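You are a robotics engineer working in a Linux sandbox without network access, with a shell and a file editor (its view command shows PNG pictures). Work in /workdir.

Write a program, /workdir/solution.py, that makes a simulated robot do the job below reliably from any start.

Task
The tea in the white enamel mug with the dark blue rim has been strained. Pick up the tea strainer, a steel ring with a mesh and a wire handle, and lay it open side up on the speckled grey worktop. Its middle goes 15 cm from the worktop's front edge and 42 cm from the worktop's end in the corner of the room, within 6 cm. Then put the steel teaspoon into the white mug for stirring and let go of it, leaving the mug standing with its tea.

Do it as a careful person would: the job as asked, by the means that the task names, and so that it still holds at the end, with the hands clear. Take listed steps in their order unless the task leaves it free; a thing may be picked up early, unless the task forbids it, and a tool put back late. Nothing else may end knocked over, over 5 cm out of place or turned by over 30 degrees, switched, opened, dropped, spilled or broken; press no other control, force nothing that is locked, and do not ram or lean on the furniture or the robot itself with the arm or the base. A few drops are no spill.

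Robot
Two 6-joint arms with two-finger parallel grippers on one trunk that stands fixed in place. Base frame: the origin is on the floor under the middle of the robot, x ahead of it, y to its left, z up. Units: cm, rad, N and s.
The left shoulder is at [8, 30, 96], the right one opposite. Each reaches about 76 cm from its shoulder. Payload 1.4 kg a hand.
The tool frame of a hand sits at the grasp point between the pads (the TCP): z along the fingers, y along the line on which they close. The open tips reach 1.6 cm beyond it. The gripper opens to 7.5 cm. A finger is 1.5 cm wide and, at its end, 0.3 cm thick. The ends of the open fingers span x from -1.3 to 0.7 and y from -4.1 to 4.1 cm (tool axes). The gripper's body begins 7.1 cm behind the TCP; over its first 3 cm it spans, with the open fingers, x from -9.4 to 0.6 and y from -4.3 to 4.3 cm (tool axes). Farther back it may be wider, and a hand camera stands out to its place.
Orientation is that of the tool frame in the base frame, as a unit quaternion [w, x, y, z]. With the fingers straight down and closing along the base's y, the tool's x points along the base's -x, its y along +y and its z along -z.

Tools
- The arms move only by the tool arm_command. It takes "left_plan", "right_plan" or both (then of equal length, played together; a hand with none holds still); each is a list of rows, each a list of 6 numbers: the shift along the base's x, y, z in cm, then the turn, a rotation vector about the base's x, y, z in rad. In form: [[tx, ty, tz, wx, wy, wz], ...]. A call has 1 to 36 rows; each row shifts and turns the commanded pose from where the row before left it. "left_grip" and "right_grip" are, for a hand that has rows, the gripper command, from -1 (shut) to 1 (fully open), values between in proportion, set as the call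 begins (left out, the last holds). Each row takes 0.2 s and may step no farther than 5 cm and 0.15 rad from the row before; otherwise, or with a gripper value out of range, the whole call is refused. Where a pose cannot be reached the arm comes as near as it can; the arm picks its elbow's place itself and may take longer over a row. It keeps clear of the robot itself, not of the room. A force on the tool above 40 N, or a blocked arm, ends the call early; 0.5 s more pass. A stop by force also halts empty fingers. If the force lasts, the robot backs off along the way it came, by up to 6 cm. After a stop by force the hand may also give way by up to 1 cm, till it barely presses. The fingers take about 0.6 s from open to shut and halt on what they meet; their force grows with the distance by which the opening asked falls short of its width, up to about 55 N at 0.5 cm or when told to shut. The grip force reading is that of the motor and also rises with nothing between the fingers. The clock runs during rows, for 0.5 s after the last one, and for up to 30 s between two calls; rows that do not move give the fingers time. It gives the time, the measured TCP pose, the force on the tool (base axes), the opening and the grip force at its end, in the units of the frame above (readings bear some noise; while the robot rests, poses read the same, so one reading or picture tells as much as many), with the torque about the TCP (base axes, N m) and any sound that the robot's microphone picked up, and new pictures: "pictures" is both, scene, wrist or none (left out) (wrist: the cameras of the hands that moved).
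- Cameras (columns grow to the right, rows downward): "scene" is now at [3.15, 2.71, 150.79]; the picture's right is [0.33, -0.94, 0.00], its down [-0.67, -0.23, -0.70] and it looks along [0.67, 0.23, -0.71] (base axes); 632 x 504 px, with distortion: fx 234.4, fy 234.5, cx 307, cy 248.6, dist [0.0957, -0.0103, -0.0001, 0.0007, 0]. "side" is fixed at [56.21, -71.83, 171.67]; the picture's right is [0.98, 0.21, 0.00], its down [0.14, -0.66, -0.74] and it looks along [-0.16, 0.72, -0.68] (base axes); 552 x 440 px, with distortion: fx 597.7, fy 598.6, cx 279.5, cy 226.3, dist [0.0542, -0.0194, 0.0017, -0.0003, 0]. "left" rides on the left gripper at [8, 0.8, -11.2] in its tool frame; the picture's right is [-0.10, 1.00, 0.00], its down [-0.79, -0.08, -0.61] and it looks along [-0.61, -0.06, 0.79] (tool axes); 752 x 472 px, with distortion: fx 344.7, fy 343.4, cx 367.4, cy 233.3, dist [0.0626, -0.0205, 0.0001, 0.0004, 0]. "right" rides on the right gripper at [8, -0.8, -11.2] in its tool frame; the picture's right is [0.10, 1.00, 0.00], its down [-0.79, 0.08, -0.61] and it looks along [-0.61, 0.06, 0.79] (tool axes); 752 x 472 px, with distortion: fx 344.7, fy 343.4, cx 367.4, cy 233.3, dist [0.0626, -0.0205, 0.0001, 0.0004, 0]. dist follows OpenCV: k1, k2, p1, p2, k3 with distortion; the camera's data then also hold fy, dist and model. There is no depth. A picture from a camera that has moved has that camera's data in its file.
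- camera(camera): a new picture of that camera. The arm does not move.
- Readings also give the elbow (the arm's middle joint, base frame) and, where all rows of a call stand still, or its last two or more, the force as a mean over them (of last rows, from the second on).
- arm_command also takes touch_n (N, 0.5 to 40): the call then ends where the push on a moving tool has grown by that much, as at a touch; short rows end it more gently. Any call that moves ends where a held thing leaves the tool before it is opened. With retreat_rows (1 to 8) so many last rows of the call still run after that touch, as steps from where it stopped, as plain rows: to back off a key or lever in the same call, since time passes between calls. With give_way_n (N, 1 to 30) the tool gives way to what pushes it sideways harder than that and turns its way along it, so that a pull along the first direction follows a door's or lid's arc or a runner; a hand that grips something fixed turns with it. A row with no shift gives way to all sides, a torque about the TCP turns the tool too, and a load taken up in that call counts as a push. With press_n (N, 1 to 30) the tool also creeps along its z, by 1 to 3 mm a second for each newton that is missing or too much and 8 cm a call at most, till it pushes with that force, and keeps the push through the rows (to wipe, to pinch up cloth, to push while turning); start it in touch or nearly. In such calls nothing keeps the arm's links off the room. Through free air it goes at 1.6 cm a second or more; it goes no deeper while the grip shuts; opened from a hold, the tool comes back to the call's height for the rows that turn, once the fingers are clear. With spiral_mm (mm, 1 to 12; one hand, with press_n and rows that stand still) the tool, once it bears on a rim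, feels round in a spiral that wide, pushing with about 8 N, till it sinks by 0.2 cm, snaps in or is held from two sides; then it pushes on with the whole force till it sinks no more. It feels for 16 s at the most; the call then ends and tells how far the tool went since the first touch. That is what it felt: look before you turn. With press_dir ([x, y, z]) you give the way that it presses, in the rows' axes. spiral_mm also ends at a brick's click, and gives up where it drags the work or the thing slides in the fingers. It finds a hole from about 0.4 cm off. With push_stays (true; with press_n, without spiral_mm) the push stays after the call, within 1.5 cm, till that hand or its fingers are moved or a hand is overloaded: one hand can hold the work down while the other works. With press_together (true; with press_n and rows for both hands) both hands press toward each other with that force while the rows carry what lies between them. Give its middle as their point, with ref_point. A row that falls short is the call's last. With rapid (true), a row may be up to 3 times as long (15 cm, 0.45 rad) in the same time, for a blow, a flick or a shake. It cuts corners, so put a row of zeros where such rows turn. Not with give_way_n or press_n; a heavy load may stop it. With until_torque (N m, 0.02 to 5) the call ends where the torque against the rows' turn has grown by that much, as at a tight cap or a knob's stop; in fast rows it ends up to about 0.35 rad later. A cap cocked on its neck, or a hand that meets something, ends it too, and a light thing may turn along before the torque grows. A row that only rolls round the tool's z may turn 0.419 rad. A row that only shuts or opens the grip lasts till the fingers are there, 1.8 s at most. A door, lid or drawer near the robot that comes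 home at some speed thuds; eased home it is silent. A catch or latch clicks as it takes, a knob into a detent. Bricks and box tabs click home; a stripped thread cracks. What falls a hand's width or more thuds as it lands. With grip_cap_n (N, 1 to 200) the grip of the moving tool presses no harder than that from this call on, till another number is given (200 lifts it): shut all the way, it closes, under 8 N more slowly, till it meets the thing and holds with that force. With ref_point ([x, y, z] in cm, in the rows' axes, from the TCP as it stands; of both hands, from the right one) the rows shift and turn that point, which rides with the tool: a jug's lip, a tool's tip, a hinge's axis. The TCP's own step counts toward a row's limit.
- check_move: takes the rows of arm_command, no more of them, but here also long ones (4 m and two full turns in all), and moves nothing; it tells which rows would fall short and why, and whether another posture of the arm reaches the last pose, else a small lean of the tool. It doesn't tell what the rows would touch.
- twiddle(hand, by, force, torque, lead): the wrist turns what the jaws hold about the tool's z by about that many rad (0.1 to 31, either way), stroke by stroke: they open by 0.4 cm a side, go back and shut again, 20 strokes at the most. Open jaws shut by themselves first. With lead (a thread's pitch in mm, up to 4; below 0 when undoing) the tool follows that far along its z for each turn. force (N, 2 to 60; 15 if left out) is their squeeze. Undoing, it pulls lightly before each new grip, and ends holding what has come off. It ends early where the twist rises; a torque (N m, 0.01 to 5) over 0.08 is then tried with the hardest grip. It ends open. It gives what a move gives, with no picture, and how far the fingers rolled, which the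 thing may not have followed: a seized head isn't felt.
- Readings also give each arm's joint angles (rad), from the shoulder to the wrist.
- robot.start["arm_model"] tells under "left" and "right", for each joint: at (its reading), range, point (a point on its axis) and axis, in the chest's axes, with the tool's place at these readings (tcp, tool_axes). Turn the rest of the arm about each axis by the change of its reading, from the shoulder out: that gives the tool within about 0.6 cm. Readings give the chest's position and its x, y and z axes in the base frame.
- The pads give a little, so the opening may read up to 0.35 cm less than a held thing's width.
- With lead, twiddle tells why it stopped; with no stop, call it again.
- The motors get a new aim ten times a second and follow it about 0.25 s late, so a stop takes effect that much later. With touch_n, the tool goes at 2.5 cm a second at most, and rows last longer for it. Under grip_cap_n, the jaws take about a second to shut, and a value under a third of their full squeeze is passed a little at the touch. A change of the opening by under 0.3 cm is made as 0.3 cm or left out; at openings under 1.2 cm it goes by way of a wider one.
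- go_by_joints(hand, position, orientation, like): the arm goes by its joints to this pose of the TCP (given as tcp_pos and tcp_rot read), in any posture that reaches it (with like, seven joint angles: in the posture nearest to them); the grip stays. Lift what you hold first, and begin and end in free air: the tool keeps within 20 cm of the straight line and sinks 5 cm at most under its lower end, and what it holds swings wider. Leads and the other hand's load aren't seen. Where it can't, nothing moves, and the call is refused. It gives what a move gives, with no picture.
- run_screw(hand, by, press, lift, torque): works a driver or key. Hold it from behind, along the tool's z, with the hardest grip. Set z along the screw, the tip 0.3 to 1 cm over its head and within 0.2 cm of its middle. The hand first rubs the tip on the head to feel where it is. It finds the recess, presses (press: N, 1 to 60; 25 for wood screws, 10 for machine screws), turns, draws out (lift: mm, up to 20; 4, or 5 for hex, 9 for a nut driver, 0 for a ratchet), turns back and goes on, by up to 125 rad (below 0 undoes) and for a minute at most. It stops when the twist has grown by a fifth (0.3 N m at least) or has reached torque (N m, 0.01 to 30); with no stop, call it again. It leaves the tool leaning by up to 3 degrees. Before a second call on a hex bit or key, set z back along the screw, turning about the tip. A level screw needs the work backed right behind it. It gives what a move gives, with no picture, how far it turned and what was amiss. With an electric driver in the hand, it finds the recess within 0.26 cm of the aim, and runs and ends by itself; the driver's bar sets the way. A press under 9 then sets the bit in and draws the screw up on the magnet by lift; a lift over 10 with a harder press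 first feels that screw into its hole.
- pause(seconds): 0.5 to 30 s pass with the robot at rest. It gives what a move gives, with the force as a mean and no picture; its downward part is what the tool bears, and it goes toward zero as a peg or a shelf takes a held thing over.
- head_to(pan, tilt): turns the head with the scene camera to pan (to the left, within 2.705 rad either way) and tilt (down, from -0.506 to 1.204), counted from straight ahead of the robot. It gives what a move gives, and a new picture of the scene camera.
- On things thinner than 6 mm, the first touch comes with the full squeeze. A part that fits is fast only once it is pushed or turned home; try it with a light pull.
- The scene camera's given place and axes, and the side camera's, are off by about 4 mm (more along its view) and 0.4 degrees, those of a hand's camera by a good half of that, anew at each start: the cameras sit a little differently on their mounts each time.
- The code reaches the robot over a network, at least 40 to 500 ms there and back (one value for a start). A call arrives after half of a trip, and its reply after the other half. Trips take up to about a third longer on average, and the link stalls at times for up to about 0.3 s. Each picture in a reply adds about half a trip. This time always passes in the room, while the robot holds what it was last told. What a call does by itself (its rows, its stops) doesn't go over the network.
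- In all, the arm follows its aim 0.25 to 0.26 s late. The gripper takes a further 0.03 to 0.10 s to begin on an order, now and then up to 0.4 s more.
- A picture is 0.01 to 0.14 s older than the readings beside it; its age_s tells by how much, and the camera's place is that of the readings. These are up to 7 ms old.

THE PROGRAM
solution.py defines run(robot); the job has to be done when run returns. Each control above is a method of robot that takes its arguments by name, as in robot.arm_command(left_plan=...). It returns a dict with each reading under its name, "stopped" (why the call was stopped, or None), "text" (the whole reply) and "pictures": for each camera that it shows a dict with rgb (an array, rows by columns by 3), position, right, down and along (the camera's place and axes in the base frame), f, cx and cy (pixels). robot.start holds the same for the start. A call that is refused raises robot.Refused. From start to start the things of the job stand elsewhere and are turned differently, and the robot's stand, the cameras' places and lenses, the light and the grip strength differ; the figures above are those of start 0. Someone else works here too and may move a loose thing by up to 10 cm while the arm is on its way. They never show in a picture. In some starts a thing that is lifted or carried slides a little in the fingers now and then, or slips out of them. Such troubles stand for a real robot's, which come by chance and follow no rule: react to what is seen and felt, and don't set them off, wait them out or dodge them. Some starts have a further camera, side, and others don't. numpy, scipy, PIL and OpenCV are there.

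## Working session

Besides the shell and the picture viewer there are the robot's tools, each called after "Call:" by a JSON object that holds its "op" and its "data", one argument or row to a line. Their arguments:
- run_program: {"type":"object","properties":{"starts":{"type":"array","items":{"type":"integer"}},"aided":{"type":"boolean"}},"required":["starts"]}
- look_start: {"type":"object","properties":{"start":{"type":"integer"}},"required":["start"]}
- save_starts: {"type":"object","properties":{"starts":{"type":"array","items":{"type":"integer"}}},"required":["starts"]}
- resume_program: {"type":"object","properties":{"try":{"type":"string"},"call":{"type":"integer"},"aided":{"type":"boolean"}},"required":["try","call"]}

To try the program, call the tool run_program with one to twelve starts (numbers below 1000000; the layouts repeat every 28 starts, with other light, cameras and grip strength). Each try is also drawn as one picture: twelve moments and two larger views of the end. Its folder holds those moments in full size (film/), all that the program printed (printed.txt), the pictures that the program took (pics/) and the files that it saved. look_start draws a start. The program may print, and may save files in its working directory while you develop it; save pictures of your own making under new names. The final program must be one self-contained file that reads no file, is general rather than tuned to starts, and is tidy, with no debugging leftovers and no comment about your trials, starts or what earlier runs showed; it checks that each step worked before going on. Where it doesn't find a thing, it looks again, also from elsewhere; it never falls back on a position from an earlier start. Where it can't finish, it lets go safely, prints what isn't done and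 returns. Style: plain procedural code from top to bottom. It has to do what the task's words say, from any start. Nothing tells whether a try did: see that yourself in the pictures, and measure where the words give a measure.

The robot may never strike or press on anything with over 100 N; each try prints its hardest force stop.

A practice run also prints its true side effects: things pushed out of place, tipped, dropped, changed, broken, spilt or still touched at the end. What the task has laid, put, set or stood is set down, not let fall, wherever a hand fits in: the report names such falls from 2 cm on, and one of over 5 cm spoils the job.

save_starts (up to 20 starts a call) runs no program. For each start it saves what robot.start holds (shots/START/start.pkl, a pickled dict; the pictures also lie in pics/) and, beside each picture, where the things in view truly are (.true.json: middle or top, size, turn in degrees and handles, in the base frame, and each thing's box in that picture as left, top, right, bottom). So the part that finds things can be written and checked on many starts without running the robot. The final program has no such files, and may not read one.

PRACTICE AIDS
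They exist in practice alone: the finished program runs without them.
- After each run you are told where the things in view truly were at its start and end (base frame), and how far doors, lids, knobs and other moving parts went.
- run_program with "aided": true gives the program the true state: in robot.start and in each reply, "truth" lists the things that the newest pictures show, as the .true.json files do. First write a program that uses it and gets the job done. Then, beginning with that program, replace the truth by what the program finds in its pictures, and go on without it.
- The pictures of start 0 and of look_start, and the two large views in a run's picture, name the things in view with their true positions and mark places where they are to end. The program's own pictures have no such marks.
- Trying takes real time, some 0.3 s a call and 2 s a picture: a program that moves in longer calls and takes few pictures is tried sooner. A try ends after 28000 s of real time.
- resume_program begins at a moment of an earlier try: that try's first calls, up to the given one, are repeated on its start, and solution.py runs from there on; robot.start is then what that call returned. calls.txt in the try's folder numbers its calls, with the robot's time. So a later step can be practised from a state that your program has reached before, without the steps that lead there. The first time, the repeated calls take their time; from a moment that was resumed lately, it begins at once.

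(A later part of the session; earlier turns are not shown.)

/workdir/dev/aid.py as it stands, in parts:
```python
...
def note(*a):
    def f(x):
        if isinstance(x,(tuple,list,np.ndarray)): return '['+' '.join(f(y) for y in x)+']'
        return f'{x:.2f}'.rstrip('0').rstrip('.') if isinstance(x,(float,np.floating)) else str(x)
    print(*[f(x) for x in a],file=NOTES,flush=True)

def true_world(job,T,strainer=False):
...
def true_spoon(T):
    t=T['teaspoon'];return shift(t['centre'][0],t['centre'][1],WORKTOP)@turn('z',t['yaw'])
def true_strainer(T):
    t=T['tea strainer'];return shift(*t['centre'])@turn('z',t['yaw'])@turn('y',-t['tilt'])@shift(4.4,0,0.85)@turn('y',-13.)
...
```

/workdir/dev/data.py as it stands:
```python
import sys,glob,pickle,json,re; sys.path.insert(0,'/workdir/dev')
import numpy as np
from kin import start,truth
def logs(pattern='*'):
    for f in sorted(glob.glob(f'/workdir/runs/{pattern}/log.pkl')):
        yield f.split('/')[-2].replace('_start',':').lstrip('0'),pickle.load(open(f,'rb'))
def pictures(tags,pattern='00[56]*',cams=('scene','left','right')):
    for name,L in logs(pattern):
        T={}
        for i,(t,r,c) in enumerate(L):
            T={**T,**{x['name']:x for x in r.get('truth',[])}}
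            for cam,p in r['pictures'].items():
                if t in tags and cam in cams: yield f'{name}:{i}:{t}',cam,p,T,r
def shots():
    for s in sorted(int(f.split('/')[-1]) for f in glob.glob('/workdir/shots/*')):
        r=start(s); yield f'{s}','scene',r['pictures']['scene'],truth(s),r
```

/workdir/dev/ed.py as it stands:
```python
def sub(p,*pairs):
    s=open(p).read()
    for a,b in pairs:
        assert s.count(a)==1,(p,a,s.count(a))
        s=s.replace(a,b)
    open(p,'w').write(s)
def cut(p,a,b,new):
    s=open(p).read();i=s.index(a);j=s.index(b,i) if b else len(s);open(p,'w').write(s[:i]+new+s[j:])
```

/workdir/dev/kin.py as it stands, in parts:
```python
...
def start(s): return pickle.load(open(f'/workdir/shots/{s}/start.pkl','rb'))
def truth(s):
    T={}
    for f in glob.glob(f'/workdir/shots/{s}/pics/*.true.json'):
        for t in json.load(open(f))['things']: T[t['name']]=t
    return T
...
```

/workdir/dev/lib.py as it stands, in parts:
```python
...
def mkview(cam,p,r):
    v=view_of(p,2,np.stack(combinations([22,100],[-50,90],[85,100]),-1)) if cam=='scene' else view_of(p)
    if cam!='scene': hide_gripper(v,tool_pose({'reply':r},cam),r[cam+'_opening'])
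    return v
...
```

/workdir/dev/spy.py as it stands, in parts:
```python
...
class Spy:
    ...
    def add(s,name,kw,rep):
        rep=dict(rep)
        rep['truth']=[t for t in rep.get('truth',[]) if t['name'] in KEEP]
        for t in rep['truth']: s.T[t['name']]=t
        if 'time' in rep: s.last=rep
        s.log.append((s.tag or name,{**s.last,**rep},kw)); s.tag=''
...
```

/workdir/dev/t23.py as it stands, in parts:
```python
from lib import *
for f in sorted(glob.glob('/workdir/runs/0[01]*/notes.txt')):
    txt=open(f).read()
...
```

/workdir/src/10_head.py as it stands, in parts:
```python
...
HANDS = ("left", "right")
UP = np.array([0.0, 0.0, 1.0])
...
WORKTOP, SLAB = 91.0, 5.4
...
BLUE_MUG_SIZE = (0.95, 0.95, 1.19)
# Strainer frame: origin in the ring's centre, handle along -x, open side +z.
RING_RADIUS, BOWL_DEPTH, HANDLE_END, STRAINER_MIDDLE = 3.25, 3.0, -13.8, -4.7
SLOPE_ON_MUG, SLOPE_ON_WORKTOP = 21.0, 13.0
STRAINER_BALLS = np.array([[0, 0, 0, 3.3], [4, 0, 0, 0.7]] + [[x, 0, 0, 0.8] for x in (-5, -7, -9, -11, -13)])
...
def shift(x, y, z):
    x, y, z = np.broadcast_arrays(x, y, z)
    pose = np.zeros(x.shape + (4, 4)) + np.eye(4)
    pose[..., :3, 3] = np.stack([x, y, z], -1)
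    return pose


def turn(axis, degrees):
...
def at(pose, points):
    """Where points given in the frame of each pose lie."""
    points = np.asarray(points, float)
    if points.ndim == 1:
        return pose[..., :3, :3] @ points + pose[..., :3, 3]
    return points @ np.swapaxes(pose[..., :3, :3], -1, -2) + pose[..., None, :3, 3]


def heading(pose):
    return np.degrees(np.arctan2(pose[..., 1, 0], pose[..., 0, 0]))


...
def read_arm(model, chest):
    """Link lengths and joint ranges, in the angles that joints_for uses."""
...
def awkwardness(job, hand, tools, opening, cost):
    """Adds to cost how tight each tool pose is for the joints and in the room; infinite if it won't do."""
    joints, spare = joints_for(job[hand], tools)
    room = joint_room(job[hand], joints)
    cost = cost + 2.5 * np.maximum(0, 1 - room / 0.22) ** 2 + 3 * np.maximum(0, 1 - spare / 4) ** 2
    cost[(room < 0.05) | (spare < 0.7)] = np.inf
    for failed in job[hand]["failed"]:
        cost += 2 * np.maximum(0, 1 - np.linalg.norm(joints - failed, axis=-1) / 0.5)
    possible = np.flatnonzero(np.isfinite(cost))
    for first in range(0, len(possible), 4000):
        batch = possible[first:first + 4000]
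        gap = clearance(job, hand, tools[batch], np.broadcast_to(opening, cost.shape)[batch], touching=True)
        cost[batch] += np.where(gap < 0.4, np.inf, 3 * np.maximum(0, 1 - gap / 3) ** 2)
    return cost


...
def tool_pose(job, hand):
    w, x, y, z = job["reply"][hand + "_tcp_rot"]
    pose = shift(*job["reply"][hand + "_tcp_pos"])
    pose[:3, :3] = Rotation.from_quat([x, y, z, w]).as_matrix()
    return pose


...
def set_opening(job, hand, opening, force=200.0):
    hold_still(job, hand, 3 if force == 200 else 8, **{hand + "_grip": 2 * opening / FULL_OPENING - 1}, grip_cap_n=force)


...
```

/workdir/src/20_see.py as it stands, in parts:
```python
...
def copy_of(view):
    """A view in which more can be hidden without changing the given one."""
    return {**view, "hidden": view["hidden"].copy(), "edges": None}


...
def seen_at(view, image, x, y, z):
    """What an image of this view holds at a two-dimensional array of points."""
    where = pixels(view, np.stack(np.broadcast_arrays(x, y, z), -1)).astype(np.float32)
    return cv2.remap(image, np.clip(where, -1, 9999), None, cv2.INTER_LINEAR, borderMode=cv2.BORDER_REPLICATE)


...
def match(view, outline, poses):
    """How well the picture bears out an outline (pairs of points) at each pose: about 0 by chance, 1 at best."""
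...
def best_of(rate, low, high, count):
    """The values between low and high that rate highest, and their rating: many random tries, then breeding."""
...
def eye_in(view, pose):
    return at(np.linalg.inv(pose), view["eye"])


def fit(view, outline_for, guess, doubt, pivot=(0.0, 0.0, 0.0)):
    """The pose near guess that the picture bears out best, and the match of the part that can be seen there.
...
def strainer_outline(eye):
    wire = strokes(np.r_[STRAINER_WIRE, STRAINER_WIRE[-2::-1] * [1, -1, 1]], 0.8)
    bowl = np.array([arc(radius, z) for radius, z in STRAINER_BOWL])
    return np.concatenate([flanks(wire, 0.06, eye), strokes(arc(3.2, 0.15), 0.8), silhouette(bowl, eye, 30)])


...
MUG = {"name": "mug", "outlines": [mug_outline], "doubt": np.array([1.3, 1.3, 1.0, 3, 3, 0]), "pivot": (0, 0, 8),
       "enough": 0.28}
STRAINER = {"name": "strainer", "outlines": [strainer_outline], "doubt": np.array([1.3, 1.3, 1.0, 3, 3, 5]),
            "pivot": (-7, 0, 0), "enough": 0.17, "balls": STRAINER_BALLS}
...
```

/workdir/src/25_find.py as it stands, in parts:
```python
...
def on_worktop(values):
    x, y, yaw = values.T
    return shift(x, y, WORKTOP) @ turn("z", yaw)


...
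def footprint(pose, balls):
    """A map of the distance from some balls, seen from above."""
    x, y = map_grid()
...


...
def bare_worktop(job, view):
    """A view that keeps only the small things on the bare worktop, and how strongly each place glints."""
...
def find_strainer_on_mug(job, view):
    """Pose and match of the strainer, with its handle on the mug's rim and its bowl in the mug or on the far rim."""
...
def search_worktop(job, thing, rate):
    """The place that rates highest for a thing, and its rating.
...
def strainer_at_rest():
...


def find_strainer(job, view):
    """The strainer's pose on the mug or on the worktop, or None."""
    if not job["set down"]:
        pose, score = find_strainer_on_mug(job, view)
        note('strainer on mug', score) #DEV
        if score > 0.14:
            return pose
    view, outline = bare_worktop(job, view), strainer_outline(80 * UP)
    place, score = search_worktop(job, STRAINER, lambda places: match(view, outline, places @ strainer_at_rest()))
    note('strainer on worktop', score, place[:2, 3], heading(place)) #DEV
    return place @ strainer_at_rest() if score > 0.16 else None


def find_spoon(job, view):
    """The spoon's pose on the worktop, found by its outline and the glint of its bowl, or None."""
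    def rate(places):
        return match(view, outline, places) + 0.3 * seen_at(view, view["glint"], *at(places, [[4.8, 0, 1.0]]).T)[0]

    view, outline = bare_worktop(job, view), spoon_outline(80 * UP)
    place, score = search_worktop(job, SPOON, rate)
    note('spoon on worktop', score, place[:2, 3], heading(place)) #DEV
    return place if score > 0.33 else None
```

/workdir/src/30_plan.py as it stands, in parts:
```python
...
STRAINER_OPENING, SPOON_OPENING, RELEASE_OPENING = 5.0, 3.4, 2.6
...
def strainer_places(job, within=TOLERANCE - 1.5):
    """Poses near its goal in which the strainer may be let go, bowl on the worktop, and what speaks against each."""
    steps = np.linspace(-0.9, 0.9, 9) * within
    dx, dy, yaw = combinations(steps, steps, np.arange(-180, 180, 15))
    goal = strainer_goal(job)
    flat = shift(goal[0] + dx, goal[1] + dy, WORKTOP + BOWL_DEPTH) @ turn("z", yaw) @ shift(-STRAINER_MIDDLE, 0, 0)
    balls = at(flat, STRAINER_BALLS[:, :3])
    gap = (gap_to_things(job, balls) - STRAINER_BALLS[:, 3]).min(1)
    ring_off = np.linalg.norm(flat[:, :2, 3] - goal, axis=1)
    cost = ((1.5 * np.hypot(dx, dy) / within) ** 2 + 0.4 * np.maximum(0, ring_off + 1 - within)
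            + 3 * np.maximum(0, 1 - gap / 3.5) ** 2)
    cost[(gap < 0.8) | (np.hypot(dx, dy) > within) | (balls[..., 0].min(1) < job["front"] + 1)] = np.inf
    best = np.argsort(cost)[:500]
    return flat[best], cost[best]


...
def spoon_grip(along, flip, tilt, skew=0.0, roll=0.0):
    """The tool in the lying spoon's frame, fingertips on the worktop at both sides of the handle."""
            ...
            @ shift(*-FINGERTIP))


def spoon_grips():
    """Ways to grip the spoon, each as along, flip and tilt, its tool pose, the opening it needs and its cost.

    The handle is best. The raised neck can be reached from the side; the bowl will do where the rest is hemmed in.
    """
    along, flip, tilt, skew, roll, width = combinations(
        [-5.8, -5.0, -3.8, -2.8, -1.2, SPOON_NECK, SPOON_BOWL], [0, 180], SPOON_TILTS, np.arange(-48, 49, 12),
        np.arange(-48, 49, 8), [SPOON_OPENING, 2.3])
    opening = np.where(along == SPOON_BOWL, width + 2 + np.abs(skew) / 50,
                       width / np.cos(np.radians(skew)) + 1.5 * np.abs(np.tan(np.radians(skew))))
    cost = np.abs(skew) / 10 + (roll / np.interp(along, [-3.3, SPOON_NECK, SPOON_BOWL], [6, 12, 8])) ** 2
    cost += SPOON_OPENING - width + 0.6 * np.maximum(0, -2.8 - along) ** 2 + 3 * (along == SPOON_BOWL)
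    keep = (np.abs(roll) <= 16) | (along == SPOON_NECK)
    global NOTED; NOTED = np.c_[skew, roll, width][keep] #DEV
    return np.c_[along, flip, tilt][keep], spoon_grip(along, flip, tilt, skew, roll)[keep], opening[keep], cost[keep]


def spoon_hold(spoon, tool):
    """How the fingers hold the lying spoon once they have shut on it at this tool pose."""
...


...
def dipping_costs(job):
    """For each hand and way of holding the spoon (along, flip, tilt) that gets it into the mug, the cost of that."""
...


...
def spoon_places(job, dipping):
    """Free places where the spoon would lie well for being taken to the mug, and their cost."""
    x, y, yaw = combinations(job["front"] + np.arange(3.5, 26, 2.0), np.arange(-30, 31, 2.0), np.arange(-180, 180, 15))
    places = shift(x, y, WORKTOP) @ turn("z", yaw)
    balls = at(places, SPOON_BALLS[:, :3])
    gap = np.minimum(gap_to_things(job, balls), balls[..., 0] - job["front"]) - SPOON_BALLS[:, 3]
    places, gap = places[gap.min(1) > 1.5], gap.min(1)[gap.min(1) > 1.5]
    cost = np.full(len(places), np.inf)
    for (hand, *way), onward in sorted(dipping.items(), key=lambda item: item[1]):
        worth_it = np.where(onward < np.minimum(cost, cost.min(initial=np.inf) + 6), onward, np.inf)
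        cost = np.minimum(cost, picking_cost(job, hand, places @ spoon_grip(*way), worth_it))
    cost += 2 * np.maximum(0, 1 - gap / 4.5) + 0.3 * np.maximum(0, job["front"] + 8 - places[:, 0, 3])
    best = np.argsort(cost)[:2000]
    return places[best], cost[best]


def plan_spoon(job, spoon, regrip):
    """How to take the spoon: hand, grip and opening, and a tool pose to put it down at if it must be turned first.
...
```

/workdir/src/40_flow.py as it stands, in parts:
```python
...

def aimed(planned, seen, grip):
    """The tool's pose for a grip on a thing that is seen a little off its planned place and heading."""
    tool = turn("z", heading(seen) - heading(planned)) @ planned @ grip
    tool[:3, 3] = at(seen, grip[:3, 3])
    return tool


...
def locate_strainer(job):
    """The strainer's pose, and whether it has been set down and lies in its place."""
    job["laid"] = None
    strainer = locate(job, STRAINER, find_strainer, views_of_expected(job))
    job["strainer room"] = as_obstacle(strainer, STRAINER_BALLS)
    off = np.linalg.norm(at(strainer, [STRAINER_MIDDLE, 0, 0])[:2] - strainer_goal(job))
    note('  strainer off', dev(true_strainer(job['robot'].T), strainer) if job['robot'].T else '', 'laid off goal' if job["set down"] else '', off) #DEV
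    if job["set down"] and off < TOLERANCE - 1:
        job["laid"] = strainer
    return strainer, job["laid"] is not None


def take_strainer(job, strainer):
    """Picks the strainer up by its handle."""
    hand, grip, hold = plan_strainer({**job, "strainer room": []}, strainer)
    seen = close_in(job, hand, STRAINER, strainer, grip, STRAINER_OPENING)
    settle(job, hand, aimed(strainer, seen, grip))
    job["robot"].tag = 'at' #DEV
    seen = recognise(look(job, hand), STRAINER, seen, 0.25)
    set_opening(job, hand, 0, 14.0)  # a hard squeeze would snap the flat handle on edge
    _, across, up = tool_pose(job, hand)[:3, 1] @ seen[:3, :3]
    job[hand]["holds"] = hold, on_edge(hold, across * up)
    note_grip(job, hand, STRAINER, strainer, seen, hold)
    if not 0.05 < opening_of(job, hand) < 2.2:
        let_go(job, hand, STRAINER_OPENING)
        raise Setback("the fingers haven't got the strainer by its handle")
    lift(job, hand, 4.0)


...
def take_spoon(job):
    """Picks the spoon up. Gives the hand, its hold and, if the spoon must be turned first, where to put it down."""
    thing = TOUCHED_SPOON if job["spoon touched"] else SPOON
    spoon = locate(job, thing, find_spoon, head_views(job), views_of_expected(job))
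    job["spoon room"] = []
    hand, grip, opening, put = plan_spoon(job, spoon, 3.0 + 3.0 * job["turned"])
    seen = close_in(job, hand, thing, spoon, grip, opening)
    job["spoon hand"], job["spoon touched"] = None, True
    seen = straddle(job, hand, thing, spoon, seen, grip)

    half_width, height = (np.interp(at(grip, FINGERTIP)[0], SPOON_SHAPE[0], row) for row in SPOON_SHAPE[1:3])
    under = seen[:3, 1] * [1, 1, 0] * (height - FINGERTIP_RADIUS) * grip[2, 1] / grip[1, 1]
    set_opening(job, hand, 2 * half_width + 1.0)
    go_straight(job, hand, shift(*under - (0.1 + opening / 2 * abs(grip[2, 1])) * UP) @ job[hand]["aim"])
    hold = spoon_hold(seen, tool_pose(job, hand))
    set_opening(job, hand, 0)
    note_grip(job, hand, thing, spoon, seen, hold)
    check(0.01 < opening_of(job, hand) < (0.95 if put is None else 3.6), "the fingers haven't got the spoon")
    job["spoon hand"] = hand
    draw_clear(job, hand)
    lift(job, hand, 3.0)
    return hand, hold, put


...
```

View /workdir/v/a.png

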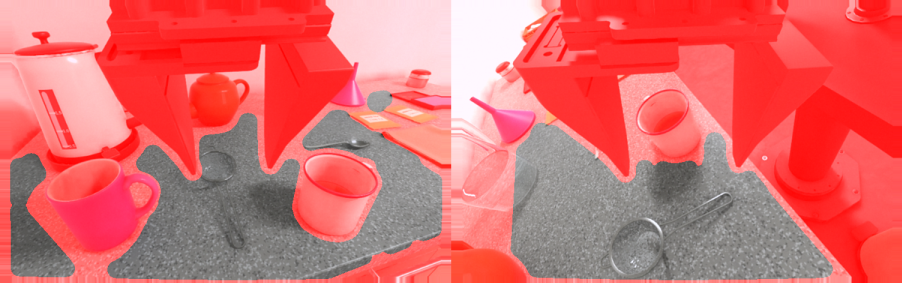

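```bash
cd /workdir/dev && cat > t24.py <<'E'
# ring/handle weighting of the strainer search
import lib,io
from lib import *
R=[]
o=strainer_outline(80*UP);ring=o[o[:,0,0]>-3.6];hd=o[o[:,0,0]<=-3.6];print(len(ring),len(hd))
seen=set()
for name,cam,p,T,r in pictures(['overlook'],sys.argv[1],('left','right')):
    if T['tea strainer']['centre'][2]>95 or T['teaspoon']['centre'][2]>95: continue
    job={'laid':None,'ruled out':[],'set down':True,'expected':np.array(T['tea strainer']['centre'][:2])};true_world(job,T)
    b=T['mug'];job['mugs']=[job['mug'],shift(*b['centre'][:2],WORKTOP)@turn('z',b['yaw'])@shift(-1.9,0,0)@np.diag([*BLUE_MUG_SIZE,1])]
    v=mkview(cam,p,r)
    e=fit(v,mug_outline,job['mug'],MUG['doubt']*1.4,MUG['pivot'])[0]@np.linalg.inv(job['mug'])
    v={**copy_of(v),'matrix':v['matrix']@e,'eye':eye_in(v,e)}
    w=bare_worktop(job,v);S=true_strainer(T);row=[]
    if seen_at(w,w['hidden'],*at(S,o).T).mean()>0.4: continue
    for f in (lambda a,b:(a+b)/2,lambda a,b:.7*a+.3*b,lambda a,b:(a+np.minimum(b,a+.1))/2):
        def rate(val,far):
            P=on_worktop(val)@strainer_at_rest();d=np.linalg.norm(at(P,[-4.7,0,0])[:,:2]-at(S,[-4.7,0,0])[:2],axis=1)>3
            return f(match(w,ring,P),match(w,hd,P))*(d==far)
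        c=np.r_[S[:2,3],heading(S)]
        row+=[best_of(lambda x:rate(x,False),c-[3,3,15],c+[3,3,15],20000)[1],best_of(lambda x:rate(x,True),[job['front'],c[1]-28,-200],[job['front']+36,c[1]+28,200],200000)[1]]
    R.append(row);print(name,np.round(row,2),flush=True) if row[0]<.2 or row[1]>.16 else 0
R=np.array(R);print(len(R),np.percentile(R,[0,10,50,90,100],axis=0).round(2),(R[:,::2]-R[:,1::2]).min(0))
E
time python3 t24.py '01[5-8]*'; sed -n 50,58p ../runs/018_start78/calls.txt | cut -c1-200
```

```text
57 52
15:10:30:overlook [0.19 0.12 0.23 0.16 0.19 0.11]
15:12:31:overlook [0.2  0.12 0.22 0.14 0.2  0.1 ]
15:17:29:overlook [0.19 0.15 0.2  0.12 0.19 0.13]
15:23:29:overlook [0.19 0.13 0.21 0.14 0.18 0.1 ]
15:4:31:overlook [0.37 0.2  0.36 0.22 0.37 0.16]
15:7:29:overlook [0.17 0.12 0.22 0.18 0.17 0.13]
15:8:28:overlook [0.29 0.24 0.28 0.18 0.29 0.15]
16:10:29:overlook [0.17 0.11 0.21 0.16 0.17 0.11]
17:12:31:overlook [0.2  0.13 0.24 0.15 0.2  0.12]
17:20:31:overlook [0.23 0.2  0.26 0.18 0.23 0.18]
17:25:30:overlook [0.2  0.17 0.23 0.21 0.2  0.17]
17:39:30:overlook [0.13 0.1  0.16 0.14 0.13 0.1 ]
17:39:34:overlook [0.43 0.22 0.41 0.25 0.42 0.18]
18:56:29:overlook [0.12 0.12 0.16 0.13 0.12 0.12]
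18:58:28:overlook [0.18 0.21 0.21 0.16 0.18 0.17]
18:61:31:overlook [0.27 0.16 0.3  0.24 0.27 0.16]
18:67:27:overlook [0.17 0.13 0.2  0.18 0.17 0.13]
18:68:29:overlook [0.19 0.12 0.23 0.14 0.19 0.1 ]
18:69:29:overlook [0.13 0.11 0.15 0.15 0.13 0.1 ]
18:77:30:overlook [0.4  0.17 0.41 0.27 0.4  0.18]
38 [[0.12 0.1  0.15 0.12 0.12 0.1 ]
 [0.17 0.11 0.2  0.14 0.17 0.1 ]
 [0.25 0.14 0.26 0.18 0.25 0.13]
 [0.38 0.2  0.37 0.24 0.38 0.17]
 [0.43 0.24 0.41 0.27 0.42 0.18]] [-0.03283113  0.00034033  0.00442086]
50 139.1 s arm_command
51 140.2 s arm_command
52 141.4 s arm_command
53 144.0 s arm_command
54 145.1 s arm_command
55 146.9 s arm_command
56 148.6 s arm_command
57 150.6 s arm_command
58 151.9 s arm_command
real	1m49.405s
user	3m7.103s
sys	0m0.419s
```

```bash
cd /workdir/dev && python3 - <<'E'
from ed import *
cut('../src/25_find.py','def find_strainer(job, view):','def find_spoon(job, view):','''def find_strainer_on_worktop(job, view):
    """Pose and match of the lying strainer. A handle without a ring counts for little; its last known place for more."""
    def rate(places):
        ring, handle = (match(view, outline[part], places @ strainer_at_rest()) for part in (in_ring, ~in_ring))
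        away = np.linalg.norm(at(places, STRAINER_MIDDLE)[:, :2] - job["expected"], axis=1)
        return (ring + np.minimum(handle, ring + 0.1)) / 2 * np.interp(away, [4, 7], [1.5, 1])

    view, outline = bare_worktop(job, view), strainer_outline(80 * UP)
    in_ring = outline[:, 0, 0] > -RING_RADIUS - 0.35
    place, score = search_worktop(job, STRAINER, rate)
    return place @ strainer_at_rest(), score


def find_strainer(job, view):
    """The strainer's pose on the mug or on the worktop, or None."""
    if not job["set down"]:
        pose, score = find_strainer_on_mug(job, view)
        note('strainer on mug', score) #DEV
        if score > 0.14:
            return pose
    pose, score = find_strainer_on_worktop(job, view)
    note('strainer on worktop', score, pose[:2, 3], heading(pose)) #DEV
    return pose if score > 0.2 else None


''')
sub('../src/10_head.py',("RING_RADIUS, BOWL_DEPTH, HANDLE_END, STRAINER_MIDDLE = 3.25, 3.0, -13.8, -4.7","RING_RADIUS, BOWL_DEPTH = 3.25, 3.0\nSTRAINER_MIDDLE = np.array([-4.7, 0.0, 0.0])"))
sub('../src/30_plan.py',("shift(-STRAINER_MIDDLE, 0, 0)","shift(*-STRAINER_MIDDLE)"))
s=open('../src/40_flow.py').read().replace("[STRAINER_MIDDLE, 0, 0]","STRAINER_MIDDLE");open('../src/40_flow.py','w').write(s)
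E
grep -n "HANDLE_END\|STRAINER_MIDDLE\|RING_RADIUS" ../src/*.py aid.py | cut -c1-140
cat > ../solution.py <<'E'
def run(robot):
    def show(r):
        t=[x for x in r.get('truth',[]) if x['name']=='teaspoon']
        print(r['right_opening'],r['right_grip_force'],[(x['centre'],x['yaw'],x['tilt']) for x in t])
    show(robot.start)
    z=[[0]*6]
    show(robot.arm_command(right_plan=z*8,right_grip=-1,grip_cap_n=5,pictures='wrist'))
    show(robot.arm_command(right_plan=z*3,right_grip=-1,grip_cap_n=200,pictures='wrist'))
E
```

```text
../src/10_head.py:28:RING_RADIUS, BOWL_DEPTH = 3.25, 3.0
../src/10_head.py:29:STRAINER_MIDDLE = np.array([-4.7, 0.0, 0.0])
../src/25_find.py:186:        away = np.linalg.norm(at(places, STRAINER_MIDDLE)[:, :2] - job["expected"], axis=1)
../src/25_find.py:190:    in_ring = outline[:, 0, 0] > -RING_RADIUS - 0.35
../src/30_plan.py:76:    flat = shift(goal[0] + dx, goal[1] + dy, WORKTOP + BOWL_DEPTH) @ turn("z", yaw) @ shift(*-STRAINER_MIDDLE)
../src/40_flow.py:184:    off = np.linalg.norm(at(strainer, STRAINER_MIDDLE)[:2] - strainer_goal(job))
../src/40_flow.py:387:    job["expected"] = at(job["laid"], STRAINER_MIDDLE)[:2]
```

Call:
{"op": "resume_program", "data": {
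  "try": "018_start78",
  "call": 54,
  "aided": true
}}

```text
start 78: the program ran to its end; ended at 150 s after 2 calls; force stops 0; side effects: teaspoon is still touched; picture: runs/019_start78/film.png
truly, at the start (base frame, cm): tea strainer middle [58.6, 5.8, 100.7], turned -90.0 degrees; store unit worktop top [83.4, -8.0, 91.0], turned -90.0 degrees; teaspoon middle [54.8, -11.8, 91.7], turned 92.0 degrees; enamel mug middle [58.9, 4.0, 95.0], turned -80.0 degrees; mug middle [65.0, 34.7, 95.7], turned -90.0 degrees; folded cleaning cloth middle [68.0, -30.0, 91.3], its own corners [[59.9, -21.8, 91.1], [59.8, -22.5, 91.3], [60.3, -22.4, 91.4], [60.6, -22.1, 91.6]], 26% lying open; marker pen middle [65.0, -50.0, 91.9], turned -20.0 degrees; top store unit drawer middle [77.2, 35.7, 77.9], slid to 0.0 (shut 0.0, open 47.5); kettle switch middle [80.3, 38.3, 94.8], turned to 0.0 degrees (shut 0.0, open 14.0); labelled sachet middle [83.0, -27.0, 91.4]; left store unit cupboard drawer middle [77.2, -10.4, 77.9], slid to 0.0 (shut 0.0, open 47.5); batch card middle [66.0, -65.0, 91.0], its own corners [[61.8, -58.9, 91.0], [62.7, -71.6, 91.0], [70.2, -71.1, 91.0], [69.3, -58.4, 91.0]], 100% lying open; labelled sachet middle [83.0, -40.0, 91.4]
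truly, at the end (base frame, cm): tea strainer middle [68.0, 18.2, 93.4], turned -2.0 degrees; store unit worktop top [83.4, -8.0, 91.0], turned -90.0 degrees; teaspoon middle [64.4, -8.5, 92.0], turned 55.0 degrees; enamel mug middle [58.9, 4.0, 95.0], turned -80.0 degrees; folded cleaning cloth middle [68.0, -30.0, 91.3], its own corners [[59.9, -21.8, 91.1], [59.8, -22.5, 91.3], [60.3, -22.4, 91.4], [60.6, -22.1, 91.6]], 26% lying open; left store unit cupboard drawer middle [77.2, -10.4, 77.9], slid to 0.0 (shut 0.0, open 47.5); labelled sachet middle [83.0, -27.0, 91.4]; labelled sachet middle [83.0, -40.0, 91.4]; water jug middle [96.0, -10.0, 101.5], turned -90.0 degrees; marker pen middle [65.0, -50.0, 91.9], turned -20.0 degrees; funnel middle [98.0, -32.0, 97.2], turned -90.0 degrees
truly, parts that move: top store unit drawer slides from 0 (shut) to 475 (open) mm: 0 at the start, 0 to 0 on the way, 0 at the end; kettle switch turns from 0 (shut) to 14 (open) degrees: 0 at the start, 0 to 0 on the way, 0 at the end; left store unit cupboard drawer slides from 0 (shut) to 475 (open) mm: 0 at the start, 0 to 0 on the way, 0 at the end; kettle lid turns from 0 (shut) to 82 (open) degrees: -0 at the start, -0 to -0 on the way, -0 at the end; second store unit drawer slides from 0 (shut) to 475 (open) mm: 0 at the start, 0 to 0 on the way, 0 at the end
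1.79 0.0 [([62.1, -8.3, 91.7], 85.0, 13)]
0.23 8.7 [([64.4, -8.5, 92.0], 55.0, 85)]
0.16 53.9 [([64.4, -8.5, 92.0], 55.0, 85)]
```

Call:
{"op": "resume_program", "data": {
  "try": "018_start77",
  "call": 56,
  "aided": true
}}

```text
start 77: the program ran to its end; ended at 111 s after 2 calls; force stops 0; side effects: teaspoon is still touched; picture: runs/020_start77/film.png
truly, at the start (base frame, cm): tea strainer middle [54.0, 5.8, 100.7], turned -90.0 degrees; store unit worktop top [68.4, -8.0, 91.0], turned -90.0 degrees; teaspoon middle [55.8, -13.9, 91.7], turned 97.0 degrees; enamel mug middle [54.3, 4.0, 95.0], turned -80.0 degrees; folded cleaning cloth middle [53.0, -30.0, 91.3], its own corners [[44.9, -21.8, 91.1], [44.8, -22.5, 91.3], [45.3, -22.4, 91.4], [45.6, -22.1, 91.6]], 26% lying open; marker pen middle [50.0, -50.0, 91.9], turned -20.0 degrees; mug middle [60.2, 34.5, 95.7], turned -89.0 degrees; top store unit drawer middle [62.2, 35.7, 77.9], slid to 0.0 (shut 0.0, open 47.5); labelled sachet middle [68.0, -27.0, 91.4]; labelled sachet middle [68.0, -40.0, 91.4]; left store unit cupboard drawer middle [62.2, -10.4, 77.9], slid to 0.0 (shut 0.0, open 47.5); batch card middle [51.0, -65.0, 91.0], its own corners [[46.8, -58.9, 91.0], [47.7, -71.6, 91.0], [55.2, -71.1, 91.0], [54.3, -58.4, 91.0]], 100% lying open; right store unit cupboard drawer middle [62.2, -54.1, 77.9], slid to 0.0 (shut 0.0, open 47.5); second store unit drawer middle [62.2, 35.7, 63.5], slid to 0.0 (shut 0.0, open 47.5)
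truly, at the end (base frame, cm): tea strainer middle [52.4, 19.4, 93.4], turned -1.0 degrees; store unit worktop top [68.4, -8.0, 91.0], turned -90.0 degrees; teaspoon middle [58.1, -13.8, 92.0], turned 65.0 degrees; enamel mug middle [54.3, 4.0, 95.0], turned -80.0 degrees; folded cleaning cloth middle [53.0, -30.0, 91.3], its own corners [[44.9, -21.8, 91.1], [44.8, -22.5, 91.3], [45.3, -22.4, 91.4], [45.6, -22.1, 91.6]], 26% lying open; labelled sachet middle [68.0, -27.0, 91.4]; left store unit cupboard drawer middle [62.2, -10.4, 77.9], slid to 0.0 (shut 0.0, open 47.5); labelled sachet middle [68.0, -40.0, 91.4]; water jug middle [81.0, -10.0, 101.5], turned -90.0 degrees; funnel middle [83.0, -32.0, 97.2], turned -90.0 degrees; marker pen middle [50.0, -50.0, 91.9], turned -20.0 degrees; right store unit cupboard drawer middle [62.2, -54.1, 77.9], slid to 0.0 (shut 0.0, open 47.5); ink pad middle [75.0, -54.0, 91.8], turned -90.0 degrees; mug middle [60.2, 34.5, 95.7], turned -89.0 degrees; teapot middle [82.0, 15.0, 96.9], turned -70.0 degrees; teapot lid middle [82.1, 14.7, 103.9], turned -70.0 degrees
truly, parts that move: top store unit drawer slides from 0 (shut) to 475 (open) mm: 0 at the start, 0 to 0 on the way, 0 at the end; left store unit cupboard drawer slides from 0 (shut) to 475 (open) mm: 0 at the start, 0 to 0 on the way, 0 at the end; right store unit cupboard drawer slides from 0 (shut) to 475 (open) mm: 0 at the start, 0 to 0 on the way, 0 at the end; second store unit drawer slides from 0 (shut) to 475 (open) mm: 0 at the start, 0 to 0 on the way, 0 at the end; kettle lid turns from 0 (shut) to 82 (open) degrees: -0 at the start, -0 to -0 on the way, -0 at the end
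1.78 0.0 [([55.9, -13.9, 91.7], 97.0, 5)]
0.18 6.4 [([58.1, -13.8, 92.1], 65.0, 83)]
0.18 6.4 [([58.1, -13.8, 92.1], 65.0, 83)]
```

```bash
cd /workdir/dev && cat > t25.py <<'E'
from lib import *
for f in sorted(glob.glob('/workdir/runs/'+sys.argv[1]+'/notes.txt')):
    txt=open(f).read()
    for m in re.finditer(r'(\d+) shut open (\S+) .* true \[\S+ \S+ (9[12]\S+)\] (\S+) (\S+) off',txt):
        pre=txt[:m.start()]
        pl=re.findall(r'spoon plan \[(\w+) \[([^]]*)\] \[([^]]*)\]',pre);ms=re.findall(r'miss \[([^]]*)\]',pre)
        if pl and (float(m[2])<.35 or pl[-1][2].split()[:2]!=['0','0']): print(f.split('/')[-2][1:].replace('_start',':'),m[1],pl[-1],'miss',ms[-1],'| open',m[2],'tilt',m[5])
E
python3 t25.py '01[6-8]*' | tr -d "'()"
```

```text
16:10 55 right, -3.8 180 40, 0 -8 3.4 miss 0.26 -0.13 | open 0.16 tilt 82
16:10 90 left, -2.8 0 25, 0 8 3.4 miss 0.28 0.03 | open 0.59 tilt 178
17:20 54 right, -3.8 0 45, -12 0 3.4 miss -0.15 0.13 | open 0.1 tilt 83
17:25 49 right, -2.8 180 30, 0 -8 3.4 miss -0.53 -0.16 | open 0.66 tilt 1
17:39 61 right, 0.6 180 40, 0 8 3.4 miss -0.05 0.05 | open 0.44 tilt 19
17:42 51 right, -2.8 180 35, 0 -8 3.4 miss -0.09 -0.09 | open 0.62 tilt 2
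17:54 88 right, -2.8 180 15, 0 -8 3.4 miss 0.33 0.22 | open 0.64 tilt 6
18:58 63 right, 0.6 180 40, 0 8 3.4 miss -0.22 -0.08 | open 0.43 tilt 3
18:67 56 right, 0.6 180 40, 0 8 3.4 miss -0.21 -0.14 | open 0.43 tilt 9
18:73 103 left, -3.8 0 50, 24 0 3.4 miss 0.05 -0.07 | open 0.15 tilt 86
18:77 57 right, -3.8 0 40, -24 0 3.4 miss 0.22 -0.23 | open 0 tilt 5
18:77 89 right, -3.8 0 40, -12 0 3.4 miss -0.25 -0 | open 0.18 tilt 96
18:78 55 right, -3.8 0 45, -24 0 3.4 miss -0.35 -0.02 | open 0 tilt 0
```

```bash
cd /workdir && cat > solution.py <<'E'
def run(robot):
    def show(r):
        t=[x for x in r.get('truth',[]) if x['name']=='teaspoon']
        print(r['time'],r['right_opening'],r['right_grip_force'],[(x['centre'],x['yaw'],x['tilt']) for x in t])
    z=[[0]*6]
    show(robot.arm_command(right_plan=z*8,right_grip=-1,grip_cap_n=14,pictures='wrist'))
    show(robot.arm_command(right_plan=z*3,right_grip=-1,grip_cap_n=200,pictures='wrist'))
    show(robot.arm_command(right_plan=z*3,pictures='wrist'))
    show(robot.arm_command(right_plan=[[0,0,1,0,0,0]]*5,pictures='wrist'))
E
```

```text
(no output)
```

Call:
{"op": "resume_program", "data": {
  "try": "018_start77",
  "call": 56,
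  "aided": true
}}

```text
start 77: the program ran to its end; ended at 114 s after 4 calls; force stops 0; side effects: teaspoon is still touched; picture: runs/021_start77/film.png
truly, at the start (base frame, cm): tea strainer middle [54.0, 5.8, 100.7], turned -90.0 degrees; store unit worktop top [68.4, -8.0, 91.0], turned -90.0 degrees; teaspoon middle [55.8, -13.9, 91.7], turned 97.0 degrees; enamel mug middle [54.3, 4.0, 95.0], turned -80.0 degrees; folded cleaning cloth middle [53.0, -30.0, 91.3], its own corners [[44.9, -21.8, 91.1], [44.8, -22.5, 91.3], [45.3, -22.4, 91.4], [45.6, -22.1, 91.6]], 26% lying open; marker pen middle [50.0, -50.0, 91.9], turned -20.0 degrees; mug middle [60.2, 34.5, 95.7], turned -89.0 degrees; top store unit drawer middle [62.2, 35.7, 77.9], slid to 0.0 (shut 0.0, open 47.5); labelled sachet middle [68.0, -27.0, 91.4]; labelled sachet middle [68.0, -40.0, 91.4]; left store unit cupboard drawer middle [62.2, -10.4, 77.9], slid to 0.0 (shut 0.0, open 47.5); batch card middle [51.0, -65.0, 91.0], its own corners [[46.8, -58.9, 91.0], [47.7, -71.6, 91.0], [55.2, -71.1, 91.0], [54.3, -58.4, 91.0]], 100% lying open; right store unit cupboard drawer middle [62.2, -54.1, 77.9], slid to 0.0 (shut 0.0, open 47.5); second store unit drawer middle [62.2, 35.7, 63.5], slid to 0.0 (shut 0.0, open 47.5)
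truly, at the end (base frame, cm): tea strainer middle [52.4, 19.4, 93.4], turned -1.0 degrees; store unit worktop top [68.4, -8.0, 91.0], turned -90.0 degrees; teaspoon middle [58.7, -13.3, 93.0], turned 78.0 degrees; enamel mug middle [54.3, 4.0, 95.0], turned -80.0 degrees; folded cleaning cloth middle [53.0, -30.0, 91.3], its own corners [[44.9, -21.8, 91.1], [44.8, -22.5, 91.3], [45.3, -22.4, 91.4], [45.6, -22.1, 91.6]], 26% lying open; labelled sachet middle [68.0, -27.0, 91.4]; left store unit cupboard drawer middle [62.2, -10.4, 77.9], slid to 0.0 (shut 0.0, open 47.5); labelled sachet middle [68.0, -40.0, 91.4]; water jug middle [81.0, -10.0, 101.5], turned -90.0 degrees; funnel middle [83.0, -32.0, 97.2], turned -90.0 degrees; marker pen middle [50.0, -50.0, 91.9], turned -20.0 degrees; ink pad middle [75.0, -54.0, 91.8], turned -90.0 degrees; right store unit cupboard drawer middle [62.2, -54.1, 77.9], slid to 0.0 (shut 0.0, open 47.5); teapot lid middle [82.1, 14.7, 103.9], turned -70.0 degrees; teapot middle [82.0, 15.0, 96.9], turned -70.0 degrees; mug middle [60.2, 34.5, 95.7], turned -89.0 degrees
truly, parts that move: top store unit drawer slides from 0 (shut) to 475 (open) mm: 0 at the start, 0 to 0 on the way, 0 at the end; left store unit cupboard drawer slides from 0 (shut) to 475 (open) mm: 0 at the start, 0 to 0 on the way, 0 at the end; right store unit cupboard drawer slides from 0 (shut) to 475 (open) mm: 0 at the start, 0 to 0 on the way, 0 at the end; second store unit drawer slides from 0 (shut) to 475 (open) mm: 0 at the start, 0 to 0 on the way, 0 at the end
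109.4 0.78 18.1 [([58.0, -13.4, 91.7], 77.0, 20)]
110.7 0.78 18.1 [([58.0, -13.4, 91.7], 77.0, 20)]
112.0 0.78 18.2 [([58.0, -13.4, 91.7], 77.0, 20)]
113.8 0.74 16.9 [([58.5, -13.3, 93.1], 78.0, 23)]
```

```bash
cd /workdir/dev && python3 - <<'E'
from ed import *
sub('../src/40_flow.py',("""    hold = spoon_hold(seen, tool_pose(job, hand))
    set_opening(job, hand, 0)
""","""    hold = spoon_hold(seen, tool_pose(job, hand))
    if abs(grip[0, 1]) > 0.1:  # a handle that lies askew is eased into line, or it would be flicked away
        set_opening(job, hand, 0, GENTLE_GRIP)
        set_opening(job, hand, 2 * half_width + 0.8)
    set_opening(job, hand, 0)
"""),("set_opening(job, hand, 0, 14.0)","set_opening(job, hand, 0, GENTLE_GRIP)"),
("def aimed(planned","GENTLE_GRIP = 14.0\n\n\ndef aimed(planned"))
sub('../src/30_plan.py',("np.abs(skew) / 10 +","np.abs(skew) / 8 +"))
E
cat t3.py; python3 pics.py 3 0.55 17:45:104,105,106,107,108,109,110,111,112,113,114,115,116,117,118,119,120,121,122,123
```

```text
import lib,io
from lib import *
d=start(0);job={h:{**read_arm(d['arm_model'][h],np.array([0,0,96.])),'failed':[]} for h in HANDS}
for s in map(int,sys.argv[1:]) if sys.argv[1:] else range(28):
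    lib.NOTES=io.StringIO()
    T=truth(s);true_world(job,T);t=time.time()
    try:
        plan_strainer(job,true_strainer(T));t1=time.time()-t
        true_world(job,T,True);t=time.time()
        plan_spoon(job,true_spoon(T),3.)
    except Setback as e: note(e)
    print(s,round(t1,1),round(time.time()-t,1),lib.NOTES.getvalue().replace('\n',' ').replace(' plan',''))
```

View /workdir/v/a.png

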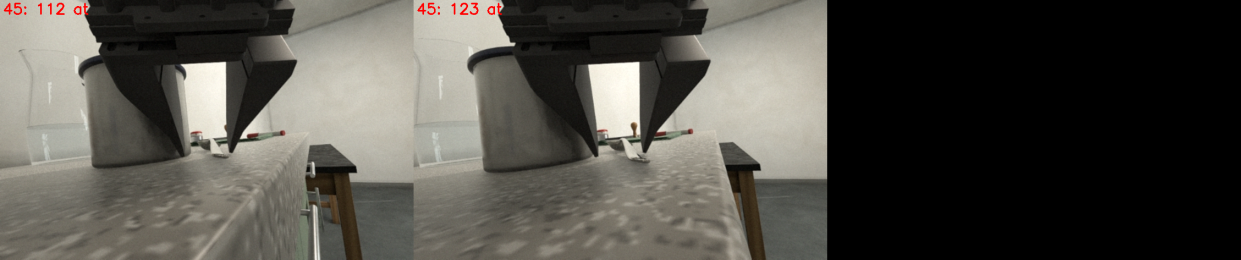

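```bash
cd /workdir/dev && python3 - <<'E'
from ed import *
sub('../src/10_head.py',("3 * np.maximum(0, 1 - gap / 3) ** 2)\n    return cost","np.interp(gap, [0.4, 1.0, 1.5, 2.0, 3.0], [7, 3.5, 1.5, 0.4, 0]))\n    return cost"))
E
(python3 t3.py 1 5 9 11 13 14 17 | cut -c1-200) & (sleep 1; python3 t3.py 18 21 22 23 24 25 26 | cut -c1-200 > /tmp/b); wait; cat /tmp/b
```

```text
1 1.1 5.5 strainer [left -11.6 25 0 8 1.51 2.05 4.5] spoon [left [-3.8 0 50] [-12 0 3.4] 2.1 3.22] 
5 0.9 5.9 strainer [left -11.6 25 0 4 1.19 3.22 4.5] spoon [right [-2.8 180 35] [0 0 3.4] 0.3 to 41.9 -14 -90 0 4.42 7.72] 
9 0.7 5.6 strainer [left -11.6 25 0 12 1.91 2.46 4.5] spoon [left [-3.8 0 50] [0 8 3.4] 3.79 4.97] 
11 1.0 5.8 strainer [left -11.6 25 0 4 1.21 1.49 4.5] spoon [right [0.6 180 40] [0 8 3.4] 1.45 to 45.9 -14 135 0 3.94 8.49] 
13 1.1 5.9 strainer [left -11.6 25 0 0 1.01 2.68 4.5] spoon [right [-3.8 180 20] [0 0 2.3] 7.17 9.78] 
14 0.7 5.6 strainer [left -11.6 35 0 16 3.13 3.67 4.5] spoon [right [-2.8 180 35] [0 -8 3.4] 3.17 8.5] 
17 0.8 4.5 strainer [left -11.6 45 0 24 6.38 7.16 4.5] spoon [right [4.7 180 30] [0 0 3.4] 3.93 to 58.9 14 -75 45 6.52 15.7] 
18 1.0 5.2 strainer [left -11.6 25 0 4 1.21 4.05 4.5] spoon [left [-3.8 0 50] [0 0 3.4] 1.24 2.36] 
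21 1.3 5.4 strainer [left -11.6 35 0 8 2.07 2.48 4.5] spoon [right [0.6 0 35] [0 -16 3.4] 1.78 to 53.9 -12 -15 0 1.26 6.04] 
22 0.6 5.3 strainer [left -11.6 35 0 16 3.29 3.84 4.5] spoon [right [-2.8 180 -20] [0 -8 3.4] 1.79 4.35] 
23 0.7 5.7 strainer [left -11.6 30 0 16 2.8 3.35 4.5] spoon [right [-3.8 0 50] [0 0 3.4] 1.56 4.54] 
24 0.7 5.3 strainer [left -11.6 35 0 16 3.33 3.88 4.5] spoon [right [-2.8 180 40] [0 0 3.4] 1.43 8.36] 
25 1.1 6.0 strainer [left -11.6 25 0 4 1.18 2.31 4.5] spoon [right [-2.8 180 30] [0 -8 3.4] 2.44 8.94] 
26 1.1 5.7 strainer [left -11.6 30 0 4 1.31 2.46 4.5] spoon [right [0.6 180 20] [-12 -32 3.4] 11.79 to 45.9 -14 135 -15 3.99 19.13] 
```

```bash
cd /workdir/dev && python3 - <<'E'
from ed import *
sub('../src/10_head.py',("np.interp(gap, [0.4, 1.0, 1.5, 2.0, 3.0], [7, 3.5, 1.5, 0.4, 0]))\n    return cost","3 * np.maximum(0, 1 - gap / 3) ** 2)\n    return cost"))
sub('../src/30_plan.py',("places @ spoon_grip(*way), worth_it))","places @ spoon_grip(*way), worth_it, SPOON_OPENING + 2.6))"),
('"""Free places where the spoon would lie well for being taken to the mug, and their cost."""','"""Places where the spoon would lie well, with room to spare, for being taken to the mug, and their cost."""'))
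E
(python3 t3.py 2 7 8 17 | cut -c1-200) & (sleep 1; python3 t3.py 10 11 26 | cut -c1-200 > /tmp/b); wait; cat /tmp/b
cat > t26.py <<'E'
import lib,io
from lib import *
d=start(0);job={h:{**read_arm(d['arm_model'][h],np.array([0,0,96.])),'failed':[]} for h in HANDS}
T=truth(17);true_world(job,T,True);job['clutter'].pop()
job['strainer room']=[(4.5,footprint(shift(71,15.5,94)@turn('z',-20),STRAINER_BALLS))]
D=dipping_costs(job);print({k:round(float(v),1) for k,v in D.items()})
P,c=spoon_places(job,D)
seen=set()
for p,k in zip(P,c):
    h=round(float(heading(p)))
    if h not in seen: seen.add(h);print(p[:2,3],h,k.round(1),end='; ')
plan_spoon(job,true_spoon(T),3.)
E
python3 t26.py
```

```text
2 1.2 6.8 strainer [left -11.6 25 0 0 0.58 0.76 4.5] spoon [right [0.6 180 40] [0 8 3.4] 1.23 to 49.9 -14 -165 0 1.55 5.78] 
7 1.2 6.5 strainer [left -11.6 30 0 4 0.78 0.99 4.5] spoon [right [-2.8 180 30] [0 -8 3.4] 1.5 6.66] 
8 1.2 6.9 strainer [left -11.6 25 0 0 0.55 0.74 4.5] spoon [right [0.6 180 35] [0 0 3.4] 0.01 to 46.9 -14 -165 0 1.48 4.49] 
17 0.8 4.2 strainer [left -11.6 45 0 24 5.16 5.94 4.5] spoon [right [0.6 180 35] [0 -8 3.4] 2.2 to 58.9 14 -75 45 6.34 15.07] 
10 1.3 6.4 strainer [left -11.6 30 0 4 0.76 1.02 4.5] spoon [right [-2.8 180 25] [0 -8 3.4] 1.97 6.13] 
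11 1.1 5.9 strainer [left -11.6 30 0 4 0.76 1.02 4.5] spoon [right [0.6 180 40] [0 8 3.4] 1.34 to 49.9 -14 165 0 3.35 7.7] 
26 1.1 5.7 strainer [left -11.6 30 0 4 0.76 1.87 4.5] spoon [right [0.6 180 25] [0 -32 3.4] 8.97 to 51.9 -16 -180 0 3.97 16] 
{('left', -3.8, 0, 10): 9.1, ('left', -3.8, 0, 15): 6.9, ('left', -3.8, 0, 20): 4.8, ('left', -3.8, 0, 25): 3.3, ('left', -3.8, 0, 30): 2.6, ('left', -3.8, 0, 35): 2.4, ('left', -3.8, 0, 40): 2.4, ('left', -3.8, 0, 45): 2.4, ('left', -3.8, 0, 50): 2.4, ('left', -3.8, 180, -30): 2.1, ('left', -3.8, 180, -20): 1.8, ('left', -3.8, 180, -10): 1.7, ('left', -3.8, 180, 0): 1.5, ('left', -3.8, 180, 10): 1.3, ('left', -3.8, 180, 15): 1.5, ('left', -3.8, 180, 20): 2.4, ('left', -3.8, 180, 25): 3.3, ('left', -3.8, 180, 30): 5.1, ('left', -3.8, 180, 35): 6.8, ('left', -2.8, 0, 10): 10.8, ('left', -2.8, 0, 15): 10.1, ('left', -2.8, 0, 20): 8.5, ('left', -2.8, 0, 25): 7.2, ('left', -2.8, 0, 30): 6.2, ('left', -2.8, 0, 35): 5.7, ('left', -2.8, 0, 40): 5.2, ('left', -2.8, 0, 45): 4.8, ('left', -2.8, 0, 50): 4.8, ('left', -2.8, 180, -30): 2.6, ('left', -2.8, 180, -20): 2.4, ('left', -2.8, 180, -10): 2.4, ('left', -2.8, 180, 0): 2.1, ('left', -2.8, 180, 10): 2.3, ('left', -2.8, 180, 15): 2.1, ('left', -2.8, 180, 20): 3.9, ('left', -2.8, 180, 25): 4.5, ('left', -2.8, 180, 30): 5.9, ('left', -2.8, 180, 35): 8.0, ('right', -3.8, 0, 10): 9.8, ('right', -3.8, 0, 15): 7.0, ('right', -3.8, 0, 20): 4.9, ('right', -3.8, 0, 25): 3.6, ('right', -3.8, 0, 30): 3.1, ('right', -3.8, 0, 35): 2.9, ('right', -3.8, 0, 40): 2.8, ('right', -3.8, 0, 45): 2.9, ('right', -3.8, 0, 50): 3.2, ('right', -3.8, 180, -30): 2.1, ('right', -3.8, 180, -20): 1.8, ('right', -3.8, 180, -10): 1.7, ('right', -3.8, 180, 0): 1.5, ('right', -3.8, 180, 10): 1.5, ('right', -3.8, 180, 15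): 2.1, ('right', -3.8, 180, 20): 3.1, ('right', -3.8, 180, 25): 4.5, ('right', -3.8, 180, 30): 6.2, ('right', -3.8, 180, 35): 7.9, ('right', -2.8, 0, 15): 10.5, ('right', -2.8, 0, 20): 9.4, ('right', -2.8, 0, 25): 8.0, ('right', -2.8, 0, 30): 6.8, ('right', -2.8, 0, 35): 6.3, ('right', -2.8, 0, 40): 6.1, ('right', -2.8, 0, 45): 5.4, ('right', -2.8, 0, 50): 5.7, ('right', -2.8, 180, -30): 2.6, ('right', -2.8, 180, -20): 2.4, ('right', -2.8, 180, -10): 2.4, ('right', -2.8, 180, 0): 2.2, ('right', -2.8, 180, 10): 2.5, ('right', -2.8, 180, 15): 3.0, ('right', -2.8, 180, 20): 4.4, ('right', -2.8, 180, 25): 5.5, ('right', -2.8, 180, 30): 7.4, ('right', -2.8, 180, 35): 8.8}
[ 64.9 -12. ] 15 2.8; [ 64.9 -14. ] 0 2.9; [ 66.9 -12. ] 30 2.9; [ 64.9 -14. ] -15 2.9; [62.9 26. ] -45 3.3; [62.9 26. ] -30 3.5; [60.9 28. ] -60 3.9; [ 64.9 -12. ] 45 4.0; [ 60.9 -14. ] 60 4.7; [ 58.9 -12. ] 75 5.8; [78.9 28. ] 90 inf; [78.9 30. ] -120 inf; [78.9 30. ] -105 inf; [78.9 30. ] -90 inf; [78.9 30. ] -75 inf; [78.9 28. ] -135 inf; [78.9 24. ] 105 inf; [78.9 26. ] -150 inf; [ 62.9 -10. ] 120 inf; [ 62.9 -10. ] 135 inf; [ 62.9 -12. ] 150 inf; [ 62.9 -12. ] 165 inf; [ 62.9 -10. ] -180 inf; [ 62.9 -10. ] -165 inf; spoon plan [right [0.6 180 35] [0 -8 3.4] 2.2 to 58.9 -10 -60 45 6.65 16.17]
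```

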